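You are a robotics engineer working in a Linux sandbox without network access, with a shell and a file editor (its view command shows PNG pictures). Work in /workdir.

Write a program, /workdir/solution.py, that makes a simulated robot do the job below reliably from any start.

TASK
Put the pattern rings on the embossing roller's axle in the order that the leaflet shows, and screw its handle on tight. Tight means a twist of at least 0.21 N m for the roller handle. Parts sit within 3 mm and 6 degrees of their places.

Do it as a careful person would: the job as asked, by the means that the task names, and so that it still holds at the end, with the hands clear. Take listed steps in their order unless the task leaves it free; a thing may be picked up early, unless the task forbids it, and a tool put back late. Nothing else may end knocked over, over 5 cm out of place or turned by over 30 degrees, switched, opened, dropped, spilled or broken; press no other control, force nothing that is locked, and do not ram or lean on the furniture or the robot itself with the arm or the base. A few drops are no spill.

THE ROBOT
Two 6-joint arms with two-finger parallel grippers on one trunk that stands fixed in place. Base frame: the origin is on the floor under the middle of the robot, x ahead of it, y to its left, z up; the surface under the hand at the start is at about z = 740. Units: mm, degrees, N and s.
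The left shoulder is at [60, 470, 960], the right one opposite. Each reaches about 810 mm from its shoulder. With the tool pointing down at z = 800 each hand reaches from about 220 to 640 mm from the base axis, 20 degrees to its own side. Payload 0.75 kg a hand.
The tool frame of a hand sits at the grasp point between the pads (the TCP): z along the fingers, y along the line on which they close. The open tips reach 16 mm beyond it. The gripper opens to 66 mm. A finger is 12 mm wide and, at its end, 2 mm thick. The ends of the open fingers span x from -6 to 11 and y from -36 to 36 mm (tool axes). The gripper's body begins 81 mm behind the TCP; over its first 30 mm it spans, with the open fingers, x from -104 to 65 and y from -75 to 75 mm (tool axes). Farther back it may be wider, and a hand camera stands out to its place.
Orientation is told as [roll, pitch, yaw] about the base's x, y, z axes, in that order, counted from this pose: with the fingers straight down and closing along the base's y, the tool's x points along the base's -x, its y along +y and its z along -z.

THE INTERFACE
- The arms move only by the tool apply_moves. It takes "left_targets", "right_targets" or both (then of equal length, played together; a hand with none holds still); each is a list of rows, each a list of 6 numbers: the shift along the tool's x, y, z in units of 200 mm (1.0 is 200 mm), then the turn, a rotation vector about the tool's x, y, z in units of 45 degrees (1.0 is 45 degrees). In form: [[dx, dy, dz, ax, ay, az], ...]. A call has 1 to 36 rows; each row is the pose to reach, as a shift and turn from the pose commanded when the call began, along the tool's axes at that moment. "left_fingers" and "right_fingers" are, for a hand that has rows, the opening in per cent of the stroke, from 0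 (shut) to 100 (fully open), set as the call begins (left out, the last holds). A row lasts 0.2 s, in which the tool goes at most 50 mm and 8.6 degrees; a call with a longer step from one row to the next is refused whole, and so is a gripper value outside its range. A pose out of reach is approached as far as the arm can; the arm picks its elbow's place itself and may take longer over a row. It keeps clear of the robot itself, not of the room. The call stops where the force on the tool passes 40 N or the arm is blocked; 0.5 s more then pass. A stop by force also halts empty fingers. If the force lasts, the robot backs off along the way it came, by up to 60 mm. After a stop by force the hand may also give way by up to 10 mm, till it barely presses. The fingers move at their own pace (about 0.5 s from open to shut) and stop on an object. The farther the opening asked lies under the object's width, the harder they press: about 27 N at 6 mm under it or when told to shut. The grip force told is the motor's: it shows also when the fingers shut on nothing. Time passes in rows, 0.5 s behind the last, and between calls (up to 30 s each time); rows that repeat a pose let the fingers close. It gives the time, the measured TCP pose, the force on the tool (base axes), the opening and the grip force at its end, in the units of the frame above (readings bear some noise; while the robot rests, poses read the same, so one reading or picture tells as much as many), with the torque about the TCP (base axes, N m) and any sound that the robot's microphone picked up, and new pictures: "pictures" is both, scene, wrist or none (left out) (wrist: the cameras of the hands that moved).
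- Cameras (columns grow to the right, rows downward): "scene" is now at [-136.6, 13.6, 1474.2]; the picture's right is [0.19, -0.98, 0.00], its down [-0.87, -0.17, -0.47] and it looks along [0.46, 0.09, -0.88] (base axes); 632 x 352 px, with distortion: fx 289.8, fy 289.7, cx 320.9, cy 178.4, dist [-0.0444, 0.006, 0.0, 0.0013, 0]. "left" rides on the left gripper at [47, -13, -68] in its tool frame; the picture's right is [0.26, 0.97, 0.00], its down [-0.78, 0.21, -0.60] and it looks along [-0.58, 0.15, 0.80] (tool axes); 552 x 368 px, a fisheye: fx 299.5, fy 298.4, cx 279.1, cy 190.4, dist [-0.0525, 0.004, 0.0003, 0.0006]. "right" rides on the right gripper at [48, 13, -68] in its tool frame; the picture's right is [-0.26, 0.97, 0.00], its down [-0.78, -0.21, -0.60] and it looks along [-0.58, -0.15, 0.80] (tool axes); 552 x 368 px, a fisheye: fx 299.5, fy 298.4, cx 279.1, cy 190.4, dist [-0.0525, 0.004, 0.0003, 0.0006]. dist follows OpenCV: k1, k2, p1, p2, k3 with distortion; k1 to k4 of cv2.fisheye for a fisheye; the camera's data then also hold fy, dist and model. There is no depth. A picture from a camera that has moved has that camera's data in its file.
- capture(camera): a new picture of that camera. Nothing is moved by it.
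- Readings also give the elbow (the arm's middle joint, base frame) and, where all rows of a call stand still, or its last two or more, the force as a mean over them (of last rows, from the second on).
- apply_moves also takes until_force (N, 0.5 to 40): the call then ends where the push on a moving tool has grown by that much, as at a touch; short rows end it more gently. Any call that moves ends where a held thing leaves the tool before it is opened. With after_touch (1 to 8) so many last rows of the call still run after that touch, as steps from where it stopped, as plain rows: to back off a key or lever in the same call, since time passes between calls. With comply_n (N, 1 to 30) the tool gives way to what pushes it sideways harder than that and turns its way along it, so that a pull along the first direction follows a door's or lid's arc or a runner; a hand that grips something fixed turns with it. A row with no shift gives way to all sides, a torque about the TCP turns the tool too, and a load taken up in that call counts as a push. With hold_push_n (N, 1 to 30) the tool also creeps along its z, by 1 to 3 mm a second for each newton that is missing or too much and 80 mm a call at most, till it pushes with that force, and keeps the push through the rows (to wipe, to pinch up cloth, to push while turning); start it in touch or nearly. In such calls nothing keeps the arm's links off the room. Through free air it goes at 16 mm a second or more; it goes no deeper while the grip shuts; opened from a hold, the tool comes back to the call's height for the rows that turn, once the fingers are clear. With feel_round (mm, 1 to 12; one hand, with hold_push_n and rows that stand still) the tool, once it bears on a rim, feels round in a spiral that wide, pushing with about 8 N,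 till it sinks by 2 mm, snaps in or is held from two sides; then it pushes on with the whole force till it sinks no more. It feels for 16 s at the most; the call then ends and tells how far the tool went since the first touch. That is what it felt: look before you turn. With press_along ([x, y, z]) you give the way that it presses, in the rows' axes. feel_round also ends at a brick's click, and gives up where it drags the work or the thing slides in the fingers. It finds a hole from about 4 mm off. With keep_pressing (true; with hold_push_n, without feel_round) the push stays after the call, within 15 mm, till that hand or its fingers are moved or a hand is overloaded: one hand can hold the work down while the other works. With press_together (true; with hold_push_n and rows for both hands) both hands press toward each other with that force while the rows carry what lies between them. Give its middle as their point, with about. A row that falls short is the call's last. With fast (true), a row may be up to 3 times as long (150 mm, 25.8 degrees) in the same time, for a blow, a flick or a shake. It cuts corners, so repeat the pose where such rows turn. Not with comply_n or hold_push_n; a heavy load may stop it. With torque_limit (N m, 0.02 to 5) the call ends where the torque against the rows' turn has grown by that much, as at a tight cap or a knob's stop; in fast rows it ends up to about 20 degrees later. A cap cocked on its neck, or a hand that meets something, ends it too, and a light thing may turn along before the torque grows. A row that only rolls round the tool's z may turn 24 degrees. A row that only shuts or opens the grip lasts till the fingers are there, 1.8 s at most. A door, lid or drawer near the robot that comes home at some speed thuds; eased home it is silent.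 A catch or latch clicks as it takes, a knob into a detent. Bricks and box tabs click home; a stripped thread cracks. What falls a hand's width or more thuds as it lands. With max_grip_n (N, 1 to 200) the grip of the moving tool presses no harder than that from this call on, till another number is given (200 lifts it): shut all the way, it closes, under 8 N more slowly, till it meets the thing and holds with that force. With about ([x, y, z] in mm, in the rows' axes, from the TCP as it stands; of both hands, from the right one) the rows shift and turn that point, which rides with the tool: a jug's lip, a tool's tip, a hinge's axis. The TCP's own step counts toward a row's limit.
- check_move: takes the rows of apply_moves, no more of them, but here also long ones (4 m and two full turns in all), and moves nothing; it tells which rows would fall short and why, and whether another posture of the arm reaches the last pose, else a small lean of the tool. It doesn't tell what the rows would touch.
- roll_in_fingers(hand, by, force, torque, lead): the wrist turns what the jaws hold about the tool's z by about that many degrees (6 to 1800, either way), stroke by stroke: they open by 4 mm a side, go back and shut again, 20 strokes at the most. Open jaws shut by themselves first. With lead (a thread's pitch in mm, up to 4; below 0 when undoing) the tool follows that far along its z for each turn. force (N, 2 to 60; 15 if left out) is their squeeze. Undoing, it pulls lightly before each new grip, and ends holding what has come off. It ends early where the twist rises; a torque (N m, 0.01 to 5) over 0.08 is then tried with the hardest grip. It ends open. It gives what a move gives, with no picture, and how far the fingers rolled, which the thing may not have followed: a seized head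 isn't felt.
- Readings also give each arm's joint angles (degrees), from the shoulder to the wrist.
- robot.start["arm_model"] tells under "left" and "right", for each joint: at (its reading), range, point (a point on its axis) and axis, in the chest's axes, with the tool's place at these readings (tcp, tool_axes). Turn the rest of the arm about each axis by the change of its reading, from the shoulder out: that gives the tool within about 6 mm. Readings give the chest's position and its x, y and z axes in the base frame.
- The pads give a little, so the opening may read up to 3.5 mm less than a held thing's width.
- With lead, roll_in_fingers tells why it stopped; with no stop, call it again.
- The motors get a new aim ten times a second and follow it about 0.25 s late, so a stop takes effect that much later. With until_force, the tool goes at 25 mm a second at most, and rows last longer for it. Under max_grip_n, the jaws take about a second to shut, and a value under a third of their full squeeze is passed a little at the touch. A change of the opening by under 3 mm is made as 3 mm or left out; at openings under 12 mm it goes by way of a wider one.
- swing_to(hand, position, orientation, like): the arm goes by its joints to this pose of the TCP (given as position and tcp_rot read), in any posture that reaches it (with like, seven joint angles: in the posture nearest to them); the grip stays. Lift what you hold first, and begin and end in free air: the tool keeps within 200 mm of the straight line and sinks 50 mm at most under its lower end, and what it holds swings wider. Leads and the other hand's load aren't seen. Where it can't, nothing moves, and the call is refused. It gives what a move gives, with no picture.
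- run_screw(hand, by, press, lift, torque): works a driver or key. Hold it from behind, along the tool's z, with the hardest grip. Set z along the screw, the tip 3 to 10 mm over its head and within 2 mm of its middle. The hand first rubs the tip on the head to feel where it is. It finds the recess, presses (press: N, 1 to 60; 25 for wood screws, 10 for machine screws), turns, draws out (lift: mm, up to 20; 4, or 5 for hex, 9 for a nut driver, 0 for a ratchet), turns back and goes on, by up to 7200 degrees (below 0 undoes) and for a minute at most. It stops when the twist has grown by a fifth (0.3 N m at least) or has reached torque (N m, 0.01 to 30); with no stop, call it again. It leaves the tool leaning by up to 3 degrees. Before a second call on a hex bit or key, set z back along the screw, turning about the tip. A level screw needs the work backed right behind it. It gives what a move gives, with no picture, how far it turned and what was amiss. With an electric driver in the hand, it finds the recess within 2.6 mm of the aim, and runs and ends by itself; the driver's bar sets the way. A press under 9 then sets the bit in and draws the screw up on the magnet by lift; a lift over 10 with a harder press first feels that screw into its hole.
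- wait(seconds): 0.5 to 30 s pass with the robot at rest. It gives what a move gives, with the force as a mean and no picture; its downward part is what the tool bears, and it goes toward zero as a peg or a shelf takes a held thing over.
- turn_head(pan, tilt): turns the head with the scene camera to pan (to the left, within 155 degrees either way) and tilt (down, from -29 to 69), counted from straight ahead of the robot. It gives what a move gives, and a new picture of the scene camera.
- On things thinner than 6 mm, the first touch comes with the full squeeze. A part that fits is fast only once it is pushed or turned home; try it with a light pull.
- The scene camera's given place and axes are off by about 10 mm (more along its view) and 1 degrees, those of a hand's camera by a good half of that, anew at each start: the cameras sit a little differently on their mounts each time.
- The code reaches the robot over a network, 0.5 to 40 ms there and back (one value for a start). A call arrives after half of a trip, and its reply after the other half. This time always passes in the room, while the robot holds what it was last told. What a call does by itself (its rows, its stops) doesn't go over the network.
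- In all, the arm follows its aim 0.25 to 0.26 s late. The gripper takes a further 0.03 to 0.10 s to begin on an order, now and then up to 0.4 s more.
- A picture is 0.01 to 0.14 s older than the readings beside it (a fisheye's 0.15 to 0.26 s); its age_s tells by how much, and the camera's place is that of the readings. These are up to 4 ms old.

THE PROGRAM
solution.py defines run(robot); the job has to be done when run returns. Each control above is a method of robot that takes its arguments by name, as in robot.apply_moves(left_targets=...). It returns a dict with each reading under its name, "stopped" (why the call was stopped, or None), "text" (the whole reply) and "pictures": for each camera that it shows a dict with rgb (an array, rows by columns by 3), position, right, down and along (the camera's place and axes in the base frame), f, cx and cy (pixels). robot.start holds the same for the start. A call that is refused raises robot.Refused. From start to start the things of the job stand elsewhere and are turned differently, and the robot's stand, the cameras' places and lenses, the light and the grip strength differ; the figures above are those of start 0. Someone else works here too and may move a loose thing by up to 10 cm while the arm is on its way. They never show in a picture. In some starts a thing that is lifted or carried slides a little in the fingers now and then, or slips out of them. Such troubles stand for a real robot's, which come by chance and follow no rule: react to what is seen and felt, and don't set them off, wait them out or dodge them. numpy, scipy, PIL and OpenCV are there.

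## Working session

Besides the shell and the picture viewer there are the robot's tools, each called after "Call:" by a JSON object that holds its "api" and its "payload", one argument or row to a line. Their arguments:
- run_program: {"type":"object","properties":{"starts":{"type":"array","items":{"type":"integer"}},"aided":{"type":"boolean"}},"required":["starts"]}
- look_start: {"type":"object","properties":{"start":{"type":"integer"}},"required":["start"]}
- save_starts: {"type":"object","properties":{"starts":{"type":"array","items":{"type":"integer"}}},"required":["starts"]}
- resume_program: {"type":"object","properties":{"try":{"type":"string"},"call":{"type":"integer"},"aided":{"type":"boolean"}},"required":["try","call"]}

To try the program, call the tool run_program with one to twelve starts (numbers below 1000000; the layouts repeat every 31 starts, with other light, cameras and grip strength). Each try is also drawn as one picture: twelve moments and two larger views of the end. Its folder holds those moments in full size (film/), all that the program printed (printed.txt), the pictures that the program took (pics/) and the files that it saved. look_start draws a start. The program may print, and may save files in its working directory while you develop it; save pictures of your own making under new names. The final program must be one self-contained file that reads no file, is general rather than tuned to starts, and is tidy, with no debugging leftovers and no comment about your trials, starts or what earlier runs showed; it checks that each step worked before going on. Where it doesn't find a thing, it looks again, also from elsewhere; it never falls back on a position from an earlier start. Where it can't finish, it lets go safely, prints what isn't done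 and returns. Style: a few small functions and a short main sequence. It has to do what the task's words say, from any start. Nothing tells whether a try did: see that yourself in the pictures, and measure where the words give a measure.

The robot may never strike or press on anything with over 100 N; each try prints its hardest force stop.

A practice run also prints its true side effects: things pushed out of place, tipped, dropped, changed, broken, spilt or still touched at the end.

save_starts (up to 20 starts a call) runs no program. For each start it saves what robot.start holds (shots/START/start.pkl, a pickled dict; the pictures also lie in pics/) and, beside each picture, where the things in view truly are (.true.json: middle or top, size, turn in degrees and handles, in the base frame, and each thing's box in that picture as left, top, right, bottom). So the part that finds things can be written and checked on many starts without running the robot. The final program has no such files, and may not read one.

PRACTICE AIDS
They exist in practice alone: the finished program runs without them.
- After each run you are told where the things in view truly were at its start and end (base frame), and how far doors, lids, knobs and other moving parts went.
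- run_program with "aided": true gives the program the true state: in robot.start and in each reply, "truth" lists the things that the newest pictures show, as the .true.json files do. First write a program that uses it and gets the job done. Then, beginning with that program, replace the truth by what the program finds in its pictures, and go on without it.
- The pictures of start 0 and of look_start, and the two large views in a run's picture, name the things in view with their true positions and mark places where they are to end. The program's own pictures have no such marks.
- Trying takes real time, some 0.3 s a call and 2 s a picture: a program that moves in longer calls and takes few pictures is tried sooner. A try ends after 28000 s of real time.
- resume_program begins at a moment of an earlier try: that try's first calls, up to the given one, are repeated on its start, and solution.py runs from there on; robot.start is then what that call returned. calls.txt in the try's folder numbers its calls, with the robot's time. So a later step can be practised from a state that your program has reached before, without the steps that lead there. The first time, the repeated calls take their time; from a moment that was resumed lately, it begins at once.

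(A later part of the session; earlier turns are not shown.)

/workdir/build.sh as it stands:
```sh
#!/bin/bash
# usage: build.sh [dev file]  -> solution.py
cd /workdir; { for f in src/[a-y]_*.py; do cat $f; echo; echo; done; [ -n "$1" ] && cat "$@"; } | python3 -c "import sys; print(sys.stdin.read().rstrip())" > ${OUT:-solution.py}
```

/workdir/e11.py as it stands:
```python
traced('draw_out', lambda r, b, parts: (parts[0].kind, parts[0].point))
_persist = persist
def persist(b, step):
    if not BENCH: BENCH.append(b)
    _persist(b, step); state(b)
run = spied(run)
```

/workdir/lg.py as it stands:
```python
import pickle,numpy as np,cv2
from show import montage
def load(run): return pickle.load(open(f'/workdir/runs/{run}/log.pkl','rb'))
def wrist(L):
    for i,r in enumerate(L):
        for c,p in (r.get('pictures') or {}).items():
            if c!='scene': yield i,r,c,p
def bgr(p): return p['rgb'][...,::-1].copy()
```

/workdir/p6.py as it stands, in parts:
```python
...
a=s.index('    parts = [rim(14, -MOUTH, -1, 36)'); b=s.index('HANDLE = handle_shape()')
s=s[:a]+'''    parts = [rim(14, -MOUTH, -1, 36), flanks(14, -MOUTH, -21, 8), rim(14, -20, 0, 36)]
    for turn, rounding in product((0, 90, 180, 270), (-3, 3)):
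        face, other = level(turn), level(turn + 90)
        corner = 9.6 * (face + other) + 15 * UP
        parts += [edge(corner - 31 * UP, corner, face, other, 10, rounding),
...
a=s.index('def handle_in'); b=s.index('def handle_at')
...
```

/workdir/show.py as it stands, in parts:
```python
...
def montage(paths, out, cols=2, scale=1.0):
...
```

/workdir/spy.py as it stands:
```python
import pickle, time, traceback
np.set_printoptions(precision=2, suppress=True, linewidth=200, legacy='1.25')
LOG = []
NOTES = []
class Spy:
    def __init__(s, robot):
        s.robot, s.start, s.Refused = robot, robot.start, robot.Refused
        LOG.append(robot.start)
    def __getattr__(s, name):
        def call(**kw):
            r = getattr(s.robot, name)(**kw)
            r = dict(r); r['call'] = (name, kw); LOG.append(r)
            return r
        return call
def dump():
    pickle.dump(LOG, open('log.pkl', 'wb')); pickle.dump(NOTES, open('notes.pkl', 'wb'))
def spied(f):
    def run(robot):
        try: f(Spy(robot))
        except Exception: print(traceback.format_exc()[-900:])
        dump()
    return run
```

View /workdir/runs/040_start310021/film.png

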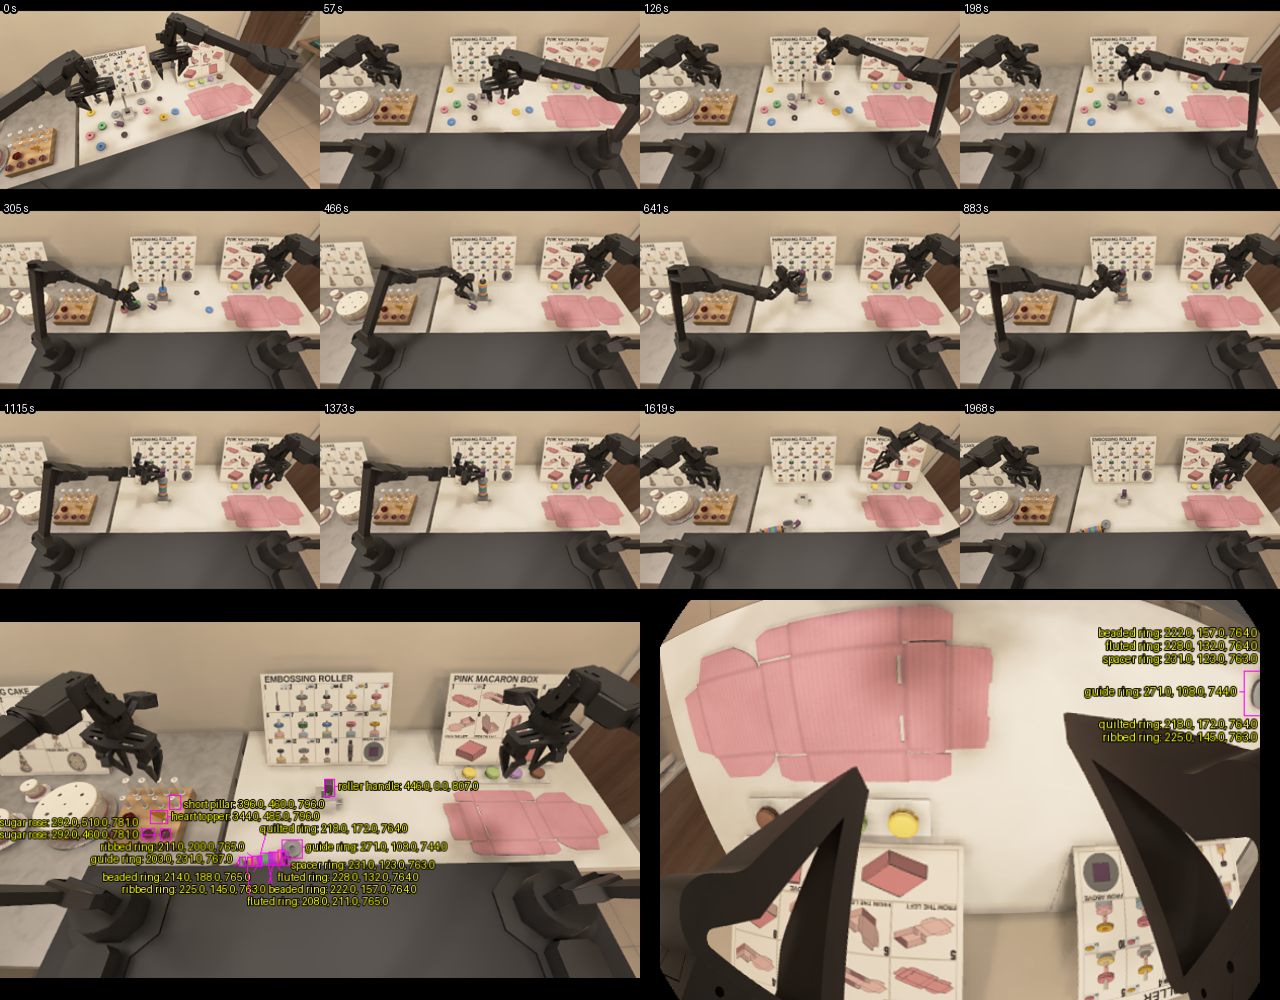

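```bash
cd /workdir; cat > mp.py <<'EOF'
import sys,cv2
from lg import montage
run=sys.argv[1]; ims=[]
for n in sys.argv[2:]:
    im=cv2.imread(f'runs/{run}/pics/{n}.png'); cv2.putText(im,n,(3,15),0,.5,(0,0,255),1); ims.append(im)
montage(ims,'v/a.png',3,1)
EOF
python3 mp.py 040_start310021 389_left 393_left 395_left 398_left 577_left 756_left 916_left 1098_left 1103_left; ./build.sh spy.py e10.py e11.py
```

```text
(no output)
```

View /workdir/v/a.png

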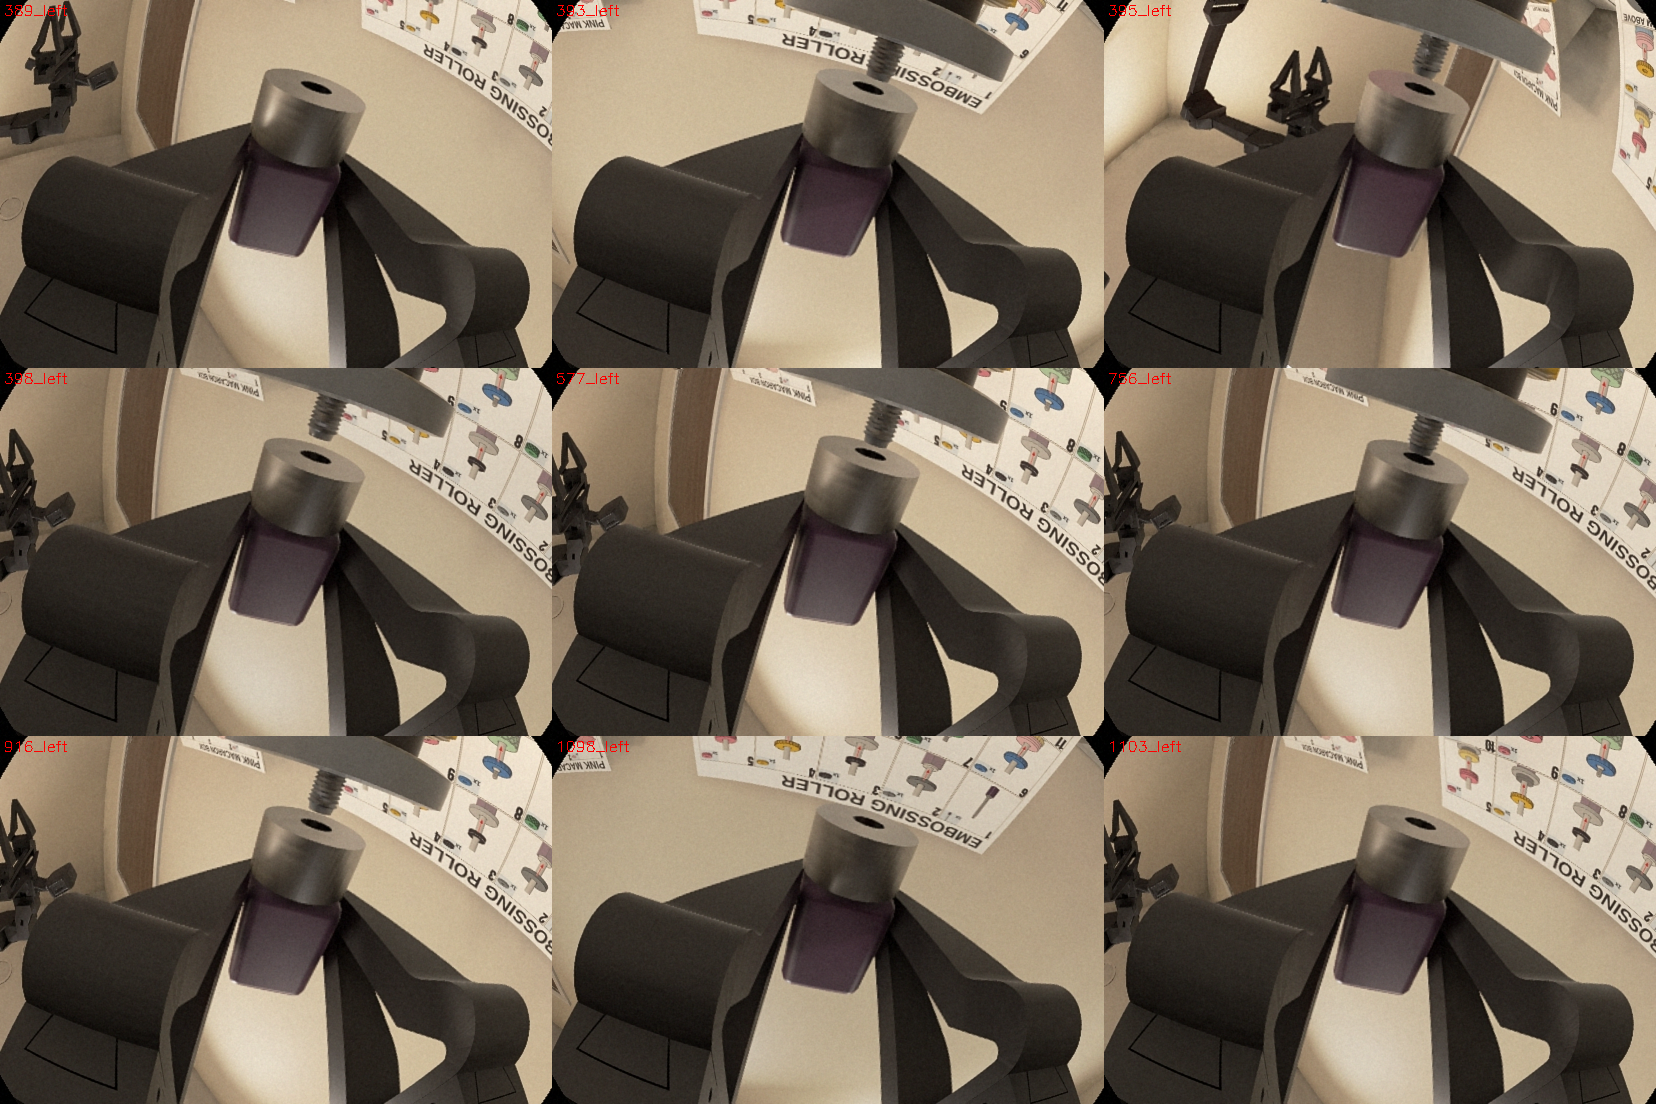

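Call:
{"api": "run_program", "payload": {
  "starts": [310021,310017]
}}

```text
start 310021: the program ran to its end; ended at 811 s after 448 calls; force stops 0; side effects: none; picture: runs/041_start310021/film.png
truly, at the start (base frame, mm): guide ring middle [471.0, 86.0, 744.0], turned 137.0 degrees; spacer ring middle [502.0, -216.0, 745.0], turned -79.0 degrees; fluted ring middle [538.0, 234.0, 744.0], turned -23.0 degrees; ribbed ring middle [433.0, -106.0, 747.0], turned 69.0 degrees; beaded ring middle [286.0, 193.0, 745.0], turned -161.0 degrees; quilted ring middle [409.0, 172.0, 751.0], turned 2.0 degrees; beaded ring middle [366.0, -273.0, 745.0], turned 106.0 degrees; ribbed ring middle [370.0, 245.0, 747.0], turned 34.0 degrees; fluted ring middle [351.0, -189.0, 744.0], turned 0.0 degrees; spacer ring middle [313.0, 60.0, 745.0], turned -40.0 degrees; guide ring middle [520.0, -91.0, 744.0], turned 23.0 degrees; roller handle middle [389.0, 75.0, 754.0], turned -123.0 degrees; roller axle middle [440.0, 10.0, 845.0], turned -90.0 degrees; pink macaron box inner wall middle [362.0, -388.0, 741.0], turned to 0.0 degrees (shut 90.0, open 0.0); pink macaron box wall top middle [362.0, -415.0, 741.0], turned to -0.0 degrees (shut 90.0, open 0.0)
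truly, at the end (base frame, mm): guide ring middle [440.0, 11.0, 925.0], turned -174.0 degrees; spacer ring middle [440.0, 11.0, 916.0], turned -40.0 degrees; fluted ring middle [440.0, 11.0, 906.0], turned -30.0 degrees; ribbed ring middle [441.0, 11.0, 837.0], turned 95.0 degrees; beaded ring middle [440.0, 10.0, 850.0], turned 179.0 degrees; quilted ring middle [440.0, 11.0, 866.0], turned 10.0 degrees; beaded ring middle [440.0, 11.0, 882.0], turned 143.0 degrees; ribbed ring middle [440.0, 11.0, 894.0], turned 37.0 degrees; fluted ring middle [440.0, 10.0, 825.0], turned 27.0 degrees; guide ring middle [440.0, 10.0, 806.0], turned 35.0 degrees; roller handle middle [440.0, 10.0, 957.0], turned 75.0 degrees; heart topper middle [344.0, 485.0, 796.0], turned -90.0 degrees; sugar rose middle [292.0, 460.0, 781.0], turned -90.0 degrees; short pillar middle [396.0, 460.0, 796.0], turned -90.0 degrees; sugar rose middle [292.0, 510.0, 781.0], turned -90.0 degrees; short pillar middle [396.0, 510.0, 796.0], turned -90.0 degrees
truly, parts that move: pink macaron box inner wall turns from 90 (shut) to 0 (open) degrees: 0 at the start, 0 to 0 on the way, 0 at the end; pink macaron box wall top turns from 90 (shut) to 0 (open) degrees: -0 at the start, -0 to -0 on the way, -0 at the end; pink macaron box right front ear turns from 90 (shut) to 0 (open) degrees: -0 at the start, -0 to -0 on the way, -0 at the end; pink macaron box front wall turns from 90 (shut) to 0 (open) degrees: -0 at the start, -0 to -0 on the way, -0 at the end; pink macaron box left front ear turns from 90 (shut) to 0 (open) degrees: -0 at the start, -0 to -0 on the way, -0 at the end
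[438] The rings are on the axle and the handle is tight.

start 310017: the program ran to its end; ended at 794 s after 450 calls; force stops 0; side effects: none; picture: runs/041_start310017/film.png
truly, at the start (base frame, mm): guide ring middle [494.0, 117.0, 744.0], turned 67.0 degrees; spacer ring middle [499.0, -191.0, 745.0], turned -159.0 degrees; fluted ring middle [420.0, -104.0, 744.0], turned -166.0 degrees; ribbed ring middle [400.0, 13.0, 747.0], turned 167.0 degrees; beaded ring middle [323.0, 38.0, 745.0], turned 103.0 degrees; quilted ring middle [579.0, -136.0, 751.0], turned -73.0 degrees; beaded ring middle [570.0, -399.0, 745.0], turned 59.0 degrees; ribbed ring middle [350.0, 124.0, 747.0], turned 140.0 degrees; fluted ring middle [434.0, -299.0, 744.0], turned 10.0 degrees; spacer ring middle [336.0, -114.0, 745.0], turned 170.0 degrees; guide ring middle [333.0, -332.0, 744.0], turned 97.0 degrees; roller handle middle [551.0, -41.0, 754.0], turned 135.0 degrees; roller axle middle [490.0, -90.0, 845.0], turned -90.0 degrees; sugar rose middle [342.0, 360.0, 781.0], turned -90.0 degrees; heart topper middle [394.0, 385.0, 796.0], turned -90.0 degrees; short pillar middle [446.0, 360.0, 796.0], turned -90.0 degrees
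truly, at the end (base frame, mm): guide ring middle [491.0, -90.0, 806.0], turned 70.0 degrees; spacer ring middle [491.0, -90.0, 816.0], turned -129.0 degrees; fluted ring middle [490.0, -90.0, 825.0], turned -151.0 degrees; ribbed ring middle [490.0, -90.0, 837.0], turned 163.0 degrees; beaded ring middle [491.0, -90.0, 850.0], turned 82.0 degrees; quilted ring middle [491.0, -90.0, 866.0], turned -104.0 degrees; beaded ring middle [490.0, -90.0, 882.0], turned 113.0 degrees; ribbed ring middle [491.0, -90.0, 894.0], turned 116.0 degrees; fluted ring middle [491.0, -90.0, 906.0], turned 46.0 degrees; spacer ring middle [490.0, -90.0, 916.0], turned 177.0 degrees; guide ring middle [491.0, -90.0, 925.0], turned 130.0 degrees; roller handle middle [490.0, -90.0, 957.0], turned -148.0 degrees; heart topper middle [394.0, 385.0, 796.0], turned -90.0 degrees; sugar rose middle [342.0, 410.0, 781.0], turned -90.0 degrees; sugar rose middle [342.0, 360.0, 781.0], turned -90.0 degrees; sugar rose middle [342.0, 460.0, 781.0], turned -90.0 degrees
truly, parts that move: pink macaron box right front ear turns from 90 (shut) to 0 (open) degrees: -0 at the start, -0 to -0 on the way, -0 at the end; pink macaron box inner wall turns from 90 (shut) to 0 (open) degrees: 0 at the start, 0 to 0 on the way, 0 at the end; pink macaron box wall top turns from 90 (shut) to 0 (open) degrees: -0 at the start, -0 to -0 on the way, -0 at the end; pink macaron box front wall turns from 90 (shut) to 0 (open) degrees: -0 at the start, -0 to -0 on the way, -0 at the end; pink macaron box left front ear turns from 90 (shut) to 0 (open) degrees: -0 at the start, -0 to -0 on the way, -0 at the end
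[440] The rings are on the axle and the handle is tight.
```

```bash
cd /workdir && ls && wc -l src/*.py && cat src/i_handle.py && cat src/h_rings.py
```

```text
an1.py
an2.py
an3.py
an4.py
an5.py
an6.py
an7.py
an8.py
build.sh
data.py
dv.py
e1.py
e10.py
e11.py
e12.py
e13.py
e14.py
e15.py
e16.py
e17.py
e18.py
e19.py
e2.py
e20.py
e21.py
e22.py
e23.py
e3.py
e4.py
e5.py
e6.py
e7.py
e8.py
e9.py
ed.py
fe.py
fe2.py
fe3.py
fe4.py
fe5.py
final_candidate.txt
kin.py
lg.py
lib0.py
ln.py
mkstate.py
mp.py
p1.py
p10.py
p2.py
p20.py
p21.py
p3.py
p4.py
p5.py
p6.py
p7.py
p8.py
p9.py
pics
plot.py
runs
shots
show.py
sol.py
solution.py
spy.py
src
src_old1
src_old2
src_old3
st.py
start0
t1.py
t10.py
t11.py
t12.py
t13.py
t14.py
t15.py
t16.py
t17.py
t18.py
t19.py
t2.py
t20.py
t21.py
t22.py
t23.py
t24.py
t25.py
t26.py
t27.py
t28.py
t29.py
t3.py
t30.py
t31.py
t32.py
t33.py
t34.py
t35.py
t36.py
t37.py
t38.py
t39.py
t4.py
t40.py
t41.py
t42.py
t43.py
t44.py
t45.py
t46.py
t47.py
t48.py
t49.py
t5.py
t50.py
t51.py
t52.py
t53.py
t54.py
t55.py
t56.py
t57.py
t58.py
t59.py
t6.py
t60.py
t7.py
t8.py
t9.py
v
vis0.py
vis1.py
vn.py
   80 src/a_geom.py
  173 src/b_arm.py
  152 src/c_vision.py
  164 src/d_find.py
  101 src/e_world.py
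  162 src/f_bench.py
  103 src/g_grips.py
  169 src/h_rings.py
   81 src/i_handle.py
   45 src/y_main.py
 1230 total
# ---------------------------------------------------------------- the handle

# The arms cannot reach over the axle from above, so a level hand turns the handle, a quarter turn at a time.
STROKE, TIGHT = 45, 0.3
# The mouth of the handle's thread and the way to its other end, in the tool's frame.
Hold = namedtuple("Hold", "mouth along")
MIDDLE = Hold(np.array([MOUTH, 0, 2]), -X)


def upright(arm, hold, tip, turn, height):
    """The tool's pose that stands the handle over the axle's tip, with its mouth at this height above it."""
    axes = leaning(bearing(tip - arm.shoulder) + turn, 90)
    axes = spin(np.degrees(np.cross(axes @ hold.along, UP))) @ axes
    return tip + height * UP - axes @ hold.mouth, axes


def turn_hand(bench, arm, lean):
    """Swing the hand from pointing down (lean 0) to level (90) or back, in the air in front of the axle."""
    heading = bearing(bench.axle - arm.shoulder)
    down, flat = ((at_height(bench.axle - back * level(heading), HIGH + 40), leaning(heading, angle))
                  for back, angle in ((150, 0), (90, 90)))
    travel(arm, *(down if lean else flat))
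    arm.bend_over(*(flat if lean else down))


def hold_in(view, arm, point, axes):
    """How the handle sits in the hand, given its likely pose in the tool's frame."""
    here, tool = arm.tool()
    handle = handle_at(view, here + tool @ point, tool @ axes)
    if handle is None:
        raise Trouble("the handle does not show between the fingers")
    return Hold((handle.point - MOUTH * handle.axes[:, 2] - here) @ tool, handle.axes[:, 2] @ tool)


def put_on(bench, grip):
    """Stand the handle over the axle's tip, slip it on and start its thread."""
    arm, tip = grip.arm, bench.tip(grip.arm)
    likely = (grip.part.point - grip.point) @ grip.axes, grip.axes.T @ grip.part.axes
    turn_hand(bench, arm, 90)
    hold, views = hold_in(arm.look(), arm, *likely), []
    arm.move(*upright(arm, hold, tip, 0, 25))
    for turn in (STROKE, -STROKE, 0):
        arm.move(*upright(arm, hold, tip, turn, 7), within=2.5, tries=3)
        views.append(arm.look())
    seen, hold = axle_in(views, tip, flanks(3.7, -6, -1.5, 10)), hold_in(views[-1], arm, *likely)
    tip = tip if seen is None else seen
    dab(grip, *upright(arm, hold, tip, 0, 0), 1.5)
    bench.held, bench.mounted, bench.tips[arm] = None, True, tip
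    bench.parts.remove(grip.part)
    arm.move(*upright(arm, hold, tip, -STROKE, -11))


def screw_down(bench, arm):
    """Turn the handle clockwise, pressing lightly, till the twist is well over what is asked."""
    tip = bench.tips.get(arm, bench.axle)
    for _ in range(32):
        arm.grip(56)
        arm.move(*upright(arm, MIDDLE, tip, STROKE, -9), within=2, tries=3)
        arm.grip(0)
        if not 21 < arm.width < 38:
            raise Trouble("the handle is not between the fingers")
        stopped = arm.follow(arm.line(*upright(arm, MIDDLE, tip, -STROKE, -12), 5), torque_limit=TIGHT)
        if stopped:
            arm.grip(56)
            if "torque" not in stopped or not seated(arm.look(), at_height(tip, bench.stacked)):
                raise Trouble(f"the handle is not yet down on the rings: {stopped}")
            return
    raise Trouble("the handle turns without getting tight")


def add_handle(bench, attempt):
    if bench.mounted:
        arm = bench.use(bench.nearest)
        turn_hand(bench, arm, 90)
        arm.move(*upright(arm, MIDDLE, bench.axle, 0, 50))
        arm.move(*upright(arm, MIDDLE, bench.axle, 0, -9))
    else:
        grip = fetch(bench, "handle", attempt)
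        arm = grip.arm
        put_on(bench, grip)
    screw_down(bench, arm)
# ---------------------------------------------------------------- picking up and setting down

def find_again(bench, part, view):
    """Bring a part's pose up to date. Tells whether the view shows it."""
    if part.kind == "handle":
        handle = handle_in([view], grid(at_height(part.point, LYING), (130, 130, 0), 3.5), part.axes[:, 2])
        pose = handle and handle[:2]
    else:
        tops = (view.ray_to(top, part.point[2]) for half in (12, 110)
                for top in rings_near(view, part.kind, part.point, half))
        pose = next(((top, part.axes) for top in tops if bench.gaps(top[None], part)[0] > 10), None)
    if pose:
        part.point, part.axes = pose
    return bool(pose)


def lower(arm, point, axes, within=2.5):
    """Go down a short way where something may be in the way."""
    arm.move(point, axes, step=8, within=within, tries=5)
    if arm.tool()[0][2] > point[2] + 4.5:
        raise Trouble("the hand met something on its way down")


def pick_up(bench, grip):
    """Look at the part from above, take it and lift it a little. Gives None if it has moved since it was last seen."""
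    arm, part, (point, axes) = bench.use(grip.arm), grip.part, (grip.part.point, grip.part.axes)
    travel(arm, grip.point + (45 if part.kind == "handle" else 32) * UP, grip.axes, **arm.fingers(grip.gap))
    if not find_again(bench, part, arm.look()):
        raise Trouble(f"the {part.kind} part is not where it was")
    turn = spin_of(part.axes @ axes.T) * UP
    if norm(part.point - point) > 6 or norm(turn) > 6:
        return None
    point, axes = at_height(part.point + spin(turn) @ (grip.point - point), grip.point[2]), spin(turn) @ grip.axes
    arm.move(point + (part.point[2] - TABLE + 8) * UP, axes, within=2)
    lower(arm, point, axes, 1.5)
    arm.grip(0)
    bench.held = grip = grip._replace(point=arm.tool()[0], axes=arm.tool()[1])
    check_hold(grip)
    arm.move(grip.point + 45 * UP)
    return grip


def set_down(bench, grip):
    """Put the held part on a free spot from which it can go to the axle."""
    arm, part, ways = grip.arm, grip.part, []
    for rank, spot in enumerate(bench.free_spots(part)):
        spot, turns = at_height(spot, part.point[2]), np.arange(-90, 91, 15)
        swings = euler("Z", bearing(spot - arm.shoulder) + turns + 90 - bearing(grip.axes[:, 1]))
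        backward = swings @ part.axes[:, 2] @ unit(bench.nearest.shoulder - spot) > 0.8
        ways += roomy(bench, grip._replace(point=spot + swings @ (grip.point - part.point), axes=swings @ grip.axes,
                                           cost=rank / 2 + abs(turns) / 150 + 4 * backward))
    there = easiest(ways)
    if there is None:
        raise Trouble(f"there is no room to put the {part.kind} part down")
    travel(arm, there.point + 20 * UP, there.axes)
    arm.move(there.point + 0.5 * UP, step=8, within=2, tries=2)
    arm.grip(grip.gap)
    swing = there.axes @ grip.axes.T
    part.point, part.axes, bench.held = there.point + swing @ (part.point - grip.point), swing @ part.axes, None
    arm.move(there.point + 45 * UP)


def draw_out(bench, parts):
    """Draw one of these parts along the table with the fingertips, if there is a way."""
    touch, way = next(chain(*(drags(bench, part) for part in parts)), (None, None))
    if touch is None:
        return
    arm, part, offset = bench.use(touch.arm), touch.part, touch.point - touch.part.point
    travel(arm, touch.point + 30 * UP, touch.axes, **arm.fingers(0))
    find_again(bench, part, arm.look())
    start = part.point + offset
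    if norm(start - touch.point) < 8:
        arm.move(start + 5 * UP, touch.axes, within=1.5)
        arm.follow(list(arm.solve(start - 7 * UP + np.outer(np.linspace(-0.2, 1, 18).clip(0), way), touch.axes)))
        end = arm.tool()[0]
        arm.move(end + 35 * UP, touch.axes, step=15)
        part.point = at_height(end - offset, part.point[2])
        find_again(bench, part, arm.look())


def make_room(bench, attempt):
    """Draw out the parts that lie behind the holder, while the axle is still bare."""
    for part in bench.parts * 5:
        if hemmed_in(bench, part):
            draw_out(bench, [part])


def fetch(bench, kind, attempt):
    """Take a part so that it can go to the axle, after moving it to a better place if need be."""
    parts = [part for part in bench.parts if part.kind == kind]
    if not parts:
        raise Trouble(f"no {kind} part shows on the table")
    for _ in range(6):
        grip = easiest((grip for part in parts for grip in grips_on(bench, part)), attempt)
        if grip is None:
            draw_out(bench, parts)
            continue
        if grip.direct:
            bench.tip(grip.arm)
        grip = pick_up(bench, grip)
        if grip and grip.direct:
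            return grip
        if grip:
            set_down(bench, grip)
    raise Trouble(f"the {kind} part cannot be brought to the axle")


# ---------------------------------------------------------------- the rings

def dab(grip, point, axes, step):
    """Dab the held part down on the axle's tip, a little aside each time, till the tip slips in. Tells where it did."""
    arm, across = grip.arm, euler("Z", bearing(axes[:, 2]))
    for aside in sorted(grid(np.zeros(3), (5, 3, 0), step), key=lambda aside: norm(aside * (1, 1.7, 0)))[:17]:
        over = point + across @ aside
        arm.move(over + 4 * UP, axes, within=step / 2, tries=5)
        arm.move(over - 9 * UP, axes, step=2 * step)
        check_hold(grip)
        if arm.tool()[0][2] < over[2] - 4.5:
            return over
        arm.move(arm.tool()[0] + 4 * UP)
    raise Trouble(f"the {grip.part.kind} part does not go over the axle's tip")


def thread(bench, grip):
    """Slide the held ring down the axle and let go of it just over the stack."""
    arm, kind, tip = grip.arm, grip.part.kind, bench.tip(grip.arm)
    lean, height = 5 * round(np.degrees(np.arccos(-grip.axes[2, 2])) / 5), RINGS[kind][1]
    heading = threading_way(bench, arm, lean)
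    if heading is None:
        raise Trouble(f"the {kind} ring cannot go down the axle as it is held")
    axes = euler("Z", heading + 90 - bearing(grip.axes[:, 1])) @ grip.axes
    top = (grip.part.point - grip.point) @ grip.axes
    travel(arm, tip + (height + 36) * UP - axes @ top, axes)
    view, (point, axes) = arm.look(), arm.tool()
    check_hold(grip)
    ring = ring_at(view, kind, point + axes @ top, euler("Z", heading), (10, 2, 8))
    if ring is None:
        raise Trouble(f"the {kind} ring sits badly in the fingers")
    top = (ring.point - point) @ axes
    axes = spin(np.degrees(np.cross(ring.axes[:, 2], UP))) @ axes
    seen = axle_in([view], tip, bare_axle(bench.stacked))
    over = dab(grip, (tip if seen is None else seen) + height * UP - axes @ top, axes, 2.5)
    deepest = min(TIP - bench.stacked - 1.5, 120)
    for depth in [*np.arange(20, deepest - 4, 20), deepest]:
        lower(arm, over - depth * UP, axes)
    arm.grip(min(grip.gap + 4, 66))
    bench.held = None
    bench.parts.remove(grip.part)
    arm.move(over - (deepest - 8) * UP - 45 * level(heading), axes)


def on_stack(bench, arm, kind, views):
    """Whether one of the views shows a ring of this colour lying flat on the stack."""
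    top = at_height(bench.tip(arm), bench.stacked + RINGS[kind][1])
    for view in views:
        ring = ring_at(view, kind, top, np.eye(3), (0.5, 0.5, 25))
        if ring and abs(ring.point[2] - top[2]) < 3.5 and ring_colour(view, ring.point, RINGS[kind][0]) == kind:
            return True
    return False


def add_ring(bench, attempt):
    kind, arm = ORDER[len(bench.stack)], bench.nearest
    if not (attempt and on_stack(bench, arm, kind, bench.stack_views(arm))):
        grip = fetch(bench, kind, attempt)
        thread(bench, grip)
        if not on_stack(bench, grip.arm, kind, chain([grip.arm.look()], bench.stack_views(grip.arm))):
            raise Trouble(f"the {kind} ring does not lie on the stack")
    bench.stack.append(kind)
```

```bash
cd /workdir && cat src/a_geom.py src/b_arm.py src/y_main.py
```

```text
"""Stack the pattern rings on the embossing roller's axle and screw its handle on tight.

Lengths are in mm and angles in degrees. A pose is a point and a matrix whose columns are its axes.
"""
from collections import namedtuple
from copy import copy
from itertools import chain, product

import cv2
import numpy as np
from scipy.optimize import least_squares
from scipy.spatial.transform import Rotation

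TABLE = 740.0
# Each ring's face radius and height, and the leaflet's order from the collar up.
RINGS = {"grey": (27.85, 9.0), "black": (18.0, 10.0), "yellow": (23.8, 9.0),
         "pink": (23.3, 15.0), "blue": (23.4, 10.0), "green": (23.45, 22.0)}
ORDER = ["grey", "black", "yellow", "pink", "blue", "green", "blue", "pink", "yellow", "black", "grey"]
# Heights of the standing axle's collar and tip.
COLLAR, TIP = TABLE + 62, TABLE + 202
# How far the middle of the handle's square grip is from the mouth of its thread, and its height on the table.
MOUTH, LYING = 35.8, TABLE + 13.5

X, Y, UP = np.eye(3)
DOWNWARD = np.diag([-1.0, 1.0, -1.0])


class Trouble(Exception):
    """A step that did not work."""


def norm(v):
    return np.linalg.norm(v, axis=-1)


def unit(v):
    return v / (norm(v)[..., None] + 1e-12)


def dot(a, b):
    return np.sum(a * b, axis=-1)


def flip(axes):
    return np.swapaxes(axes, -1, -2)


def spin(vector):
    return Rotation.from_rotvec(vector, degrees=True).as_matrix()


def spin_of(axes):
    return Rotation.from_matrix(axes).as_rotvec(degrees=True)


def euler(order, *angles):
    angles = np.stack(np.broadcast_arrays(*angles), -1)
    matrices = Rotation.from_euler(order, angles.reshape(-1, len(order)), degrees=True).as_matrix()
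    return matrices.reshape(*angles.shape[:-1], 3, 3)


def bearing(v):
    return np.degrees(np.arctan2(v[..., 1], v[..., 0]))


def level(heading):
    return euler("Z", heading) @ X


def leaning(heading, lean, roll=0.0):
    """Tool axes with the fingers leaning from straight down toward the heading."""
    return euler("ZYX", heading, -lean, roll) @ DOWNWARD


def combinations(*choices):
    return [column.ravel() for column in np.meshgrid(*choices)]


def at_height(point, z):
    return np.array([point[0], point[1], z])
# ---------------------------------------------------------------- the arms

class Arm:
    """One arm, moved in true coordinates: its calibration and its joints' friction are allowed for."""

    UPPER, FORE, HAND = np.array([60.0, 0.0, 300.0]), 300.0, 199.7
    FLANGE = np.array([[0.0, 0.0, 1.0], [0.0, 1.0, 0.0], [-1.0, 0.0, 0.0]])
    # Likely size of the errors: base shift and tilt, joint zeros, camera shift and turn.
    SPREAD = np.array([8, 8, 3, 0.5, 0.5, 1.2, 0.8, 0.8, 2.5, 2.5, 2.5, 5, 5, 5, 0.4, 0.4, 0.4])
    # Changes of the joint angles that are too small to ask for, and the largest angles that may be asked for.
    FINEST, HIGHEST = np.array([[0.03, 0.03, 0.04, 0.12, 0.1, 0.15], [174, 69.8, 177, 174, 125, 174]])

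    def __init__(self, robot, side):
        self.robot, self.side, self.sign = robot, side, 1 if side == "right" else -1
        self.shoulder = np.add(robot.start["chest position"], robot.start["arm_model"][side]["point"][1])
        self.errors = np.zeros(len(self.SPREAD))
        self.trim = np.zeros(6)
        self.mount = None
        self.read(robot.start)
        self.command = self.joints.copy()

    def forward(self, joints):
        """The tool's pose as the robot reads it at these joint angles."""
        q = np.moveaxis(joints, -1, 0)
        upper = euler("ZY", self.sign * q[0], q[1])
        fore = euler("ZY", self.sign * q[0], q[1] + q[2] - 90)
        hand = fore @ euler("XYX", self.sign * q[3], q[4], self.sign * q[5])
        return self.shoulder + upper @ self.UPPER + fore @ X * self.FORE + hand @ X * self.HAND, hand @ self.FLANGE

    def inverse(self, point, axes, straightest=1.0):
        """Joint angles for a pose as the robot reads it; where that is too far, the arm stops short."""
        wrist = point - self.HAND * axes[..., 2] - self.shoulder
        upper, crook = norm(self.UPPER), np.arctan2(self.UPPER[0], self.UPPER[2])
        cosine = (dot(wrist, wrist) - upper ** 2 - self.FORE ** 2) / (2 * upper * self.FORE)
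        bend, lift = np.arccos(np.clip(cosine, -1, straightest)), np.arctan2(norm(wrist[..., :2]), wrist[..., 2])
        q2, q3 = np.degrees([lift - np.arctan2(np.sin(bend), upper / self.FORE + np.cos(bend)) - crook, bend + crook])
        hand = flip(euler("ZY", bearing(wrist), q2 + q3 - 90)) @ axes @ self.FLANGE.T
        q4 = np.degrees(np.arctan2(self.bent * hand[..., 1, 0], -self.bent * hand[..., 2, 0]))
        rest = euler("X", -q4) @ hand
        q5, q6 = np.degrees(np.arctan2([-rest[..., 2, 0], -rest[..., 1, 2]], [rest[..., 0, 0], rest[..., 1, 1]]))
        return np.stack([self.sign * bearing(wrist), q2, q3, self.sign * q4, q5, self.sign * q6], -1)

    def tool(self, joints=None, errors=None):
        """The tool's true pose."""
        errors = self.errors if errors is None else errors
        point, axes = self.forward((self.joints if joints is None else joints) + errors[5:11])
        tilt, foot = spin([*errors[3:5], 0]), at_height(self.shoulder, TABLE)
        return (point - foot) @ tilt.T + foot + errors[:3], tilt @ axes

    def camera(self, joints=None, errors=None):
        """The hand camera's true pose."""
        errors = self.errors if errors is None else errors
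        point, axes = self.tool(joints, errors)
        return point + axes @ (self.mount[0] + errors[11:14]), axes @ self.mount[1] @ spin(errors[14:])

    def solve(self, point, axes):
        """The joint readings at which the tool truly has this pose."""
        tilt, foot = spin([*self.errors[3:5], 0]), at_height(self.shoulder, TABLE)
        return self.inverse((point - foot - self.errors[:3]) @ tilt + foot, tilt.T @ axes, 0.965) - self.errors[5:11]

    def reaches(self, paths):
        """Whether the joints stay in range along paths of readings; all but the first two poses may be too far."""
        elbow, wrist = (paths[..., joint] + self.errors[5 + joint] for joint in (2, 4))
        return (np.all(abs(paths) < (170, 70, 165, 140, 110, 166), (0, -1)) & np.all(elbow[:2] > 29, 0)
                & np.all(abs(wrist) > 13, 0) & np.all(abs(np.diff(paths, axis=0)) < 90, (0, -1)))

    def read(self, reply):
        self.reply = reply
        self.width = reply[self.side + "_gripper_width"]
        self.told = (np.array(reply[self.side + "_position"], float),
                     euler("xyz", *reply[self.side + "_tcp_rot"]) @ DOWNWARD)
        rough = np.delete(reply[self.side + "_joint angles"], 2)
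        self.bent = 1 if rough[4] > 0 else -1
        fine = self.inverse(*self.told)
        self.joints = fine if abs(fine - rough).max() < 1 else rough

    def swing(self, joints):
        """Command joint angles outright. Rows count from the commanded pose, which the readings do not tell."""
        command = joints + self.lag(joints, 0)
        point, axes = self.forward(command)
        angles = Rotation.from_matrix(axes @ DOWNWARD).as_euler("xyz", degrees=True)
        self.read(self.robot.swing_to(hand=self.side, position=point.tolist(), orientation=angles.tolist(),
                                      like=np.insert(command, 2, 0).tolist()))
        self.command = command
        if self.reply["stopped"]:
            self.command = self.joints.copy()
            raise Trouble(f"the {self.side} hand was stopped: {self.reply['stopped']}")

    def rows(self, commands):
        (p0, a0), (points, axes) = self.forward(self.command), self.forward(np.array(commands))
        return {self.side + "_targets": np.c_[(points - p0) @ a0 / 200, spin_of(a0.T @ axes) / 45].tolist()}

    def meets_body(self, point, axes):
        """Whether the robot's own body is in the way down to this pose."""
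        path = [self.solve(point + rise * UP, axes) for rise in (240, -4)]
        return "body" in self.robot.check_move(**self.rows(path))["text"]

    def send(self, commands, **options):
        """Play joint commands as rows. Tells why they were stopped, if they were."""
        rows = []
        for last, q in zip([self.command, *commands], commands):
            (p0, p1), (a0, a1) = self.forward(np.array([last, q]))
            parts = 1 + int(max(norm(p1 - p0) / 46, norm(spin_of(a0.T @ a1)) / 8, abs(q - last).max() / 12))
            rows += list(np.linspace(last, q, parts + 1)[1:])
        for first in range(0, len(rows), 36):
            batch = rows[first:first + 36]
            self.read(self.robot.apply_moves(**self.rows(batch), **options))
            stopped = self.reply["stopped"] or ("out of reach" if "out of reach" in self.reply["text"] else None)
            self.command = self.joints.copy() if stopped else batch[-1]
            if stopped:
                return stopped
        return None

    def lag(self, q, way):
        """How far the command must lead joints that turn this way, against their load and friction."""
        load = 0.0191 * (euler("Y", q[1]) @ self.UPPER)[0] + 3.45 * np.sin(np.radians(q[1] + q[2])) + 0.2
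        sag = np.array([0, -0.05 - 0.16 * load, -0.47, 0, -0.1, 0])
        return sag + self.trim + way * np.array([0.12, 0.23 + 0.078 * load, 0.4, 0.1, 0.14, 0.1])

    def follow(self, path, **options):
        """Pass through joint readings, leading each joint by its lag. The miss is made up for in the next move."""
        self.trim *= 0.85 * np.exp(-norm(self.forward(path[-1])[0] - self.told[0]) / 80)
        at, way, commands = self.joints, np.zeros(6), [self.command]
        for q in path:
            moves = abs(q - at) > self.FINEST
            way, at = np.where(moves, np.sign(q - at), way), np.where(moves, q, at)
            commands.append(np.where(moves, np.minimum(q + self.lag(q, way), self.HIGHEST), commands[-1]))
        stopped = self.send(commands[1:] + commands[-1:], **options)
        if not stopped:
            self.trim += 0.85 * np.clip(at - self.joints, -0.6, 0.6) * abs(way)
        return stopped

    def line(self, point, axes, step):
        """Joint readings along the straight way to a pose, slowing toward its end."""
        p0, a0 = self.tool()
        turn = spin_of(a0.T @ axes)
        count = int(max(norm(point - p0) / step, norm(turn) / 6) * 1.2) + 1
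        shares = np.linspace(0, 1, count + 1)[1:]
        shares = np.minimum(1.2 * shares, 1 - 0.4 * (1 - shares))
        return [self.solve(p0 + share * (point - p0), a0 @ spin(share * turn)) for share in shares]

    def move(self, point, axes=None, step=35, within=None, tries=8, **options):
        """Go straight to a pose, and on request correct until the tool is within so many mm of it."""
        axes = self.tool()[1] if axes is None else axes
        change = self.solve(point, axes) - self.joints
        if abs(change[5]) > 120:
            self.move((point + self.tool()[0]) / 2, self.tool(self.joints + change / 2)[1])
        for _ in range(tries):
            stopped = self.follow(self.line(point, axes, step), **options)
            if stopped:
                raise Trouble(f"the {self.side} hand was stopped: {stopped}")
            now = self.tool()
            if within is None or max(norm(now[0] - point), norm(spin_of(now[1].T @ axes))) < within:
                return

    def bend_over(self, point, axes):
        """Swing to a pose in the arm's plane at which the wrist is bent the other way."""
        for joints in np.linspace(self.joints, self.solve(point, axes) * (1, 1, 1, 0, -1, 0), 3)[1:]:
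            self.swing(joints)

    def fingers(self, opening):
        return {self.side + "_fingers": float(np.clip(opening / 0.66, 0, 100))}

    def grip(self, opening):
        self.send([self.command], **self.fingers(opening))

    def look(self):
        self.send([self.command], pictures="wrist")
        picture = self.reply["pictures"][self.side]
        if self.mount is None:
            place, axes = given_pose(picture)
            self.mount = (place - self.told[0]) @ self.told[1], self.told[1].T @ axes
        return View(picture, *self.camera(), self)
# ---------------------------------------------------------------- the job

def clear_hands(bench):
    """Put down what is held and bring both hands back to their resting poses."""
    for arm in bench.arms:
        grip = bench.held if bench.held and bench.held.arm is arm and holds(bench.held) else None
        if grip is None and arm.width > 10:
            arm.grip(arm.width + 14)
        arm.move(at_height(arm.tool()[0], HIGH + 40))
        if arm.bent < 0:
            turn_hand(bench, arm, 0)
        if grip:
            set_down(bench, grip)
    bench.held = None
    for arm in bench.arms:
        park(arm)
        arm.swing(arm.joints)


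def persist(bench, step):
    """Try a step until it works. After a mishap, the hands are cleared and the table is looked over again."""
    for attempt in range(8):
        try:
            if attempt:
                clear_hands(bench)
                if step is not Bench.survey:
                    bench.search(attempt)
            return step(bench, attempt)
        except (Trouble, bench.robot.Refused) as trouble:
            print(f"Trying again: {trouble}")
    raise Trouble("too many attempts failed")


def run(robot):
    bench = Bench(robot)
    try:
        for step in [Bench.survey, make_room, *[add_ring] * len(ORDER), add_handle]:
            persist(bench, step)
        print("The rings are on the axle and the handle is tight.")
    except Trouble as trouble:
        print(f"Not done, as {trouble}: {len(ORDER) - len(bench.stack)} rings are not on, and the handle is not tight.")
    try:
        clear_hands(bench)
    except (Trouble, robot.Refused) as trouble:
        print(f"The hands are not back at rest: {trouble}")
```

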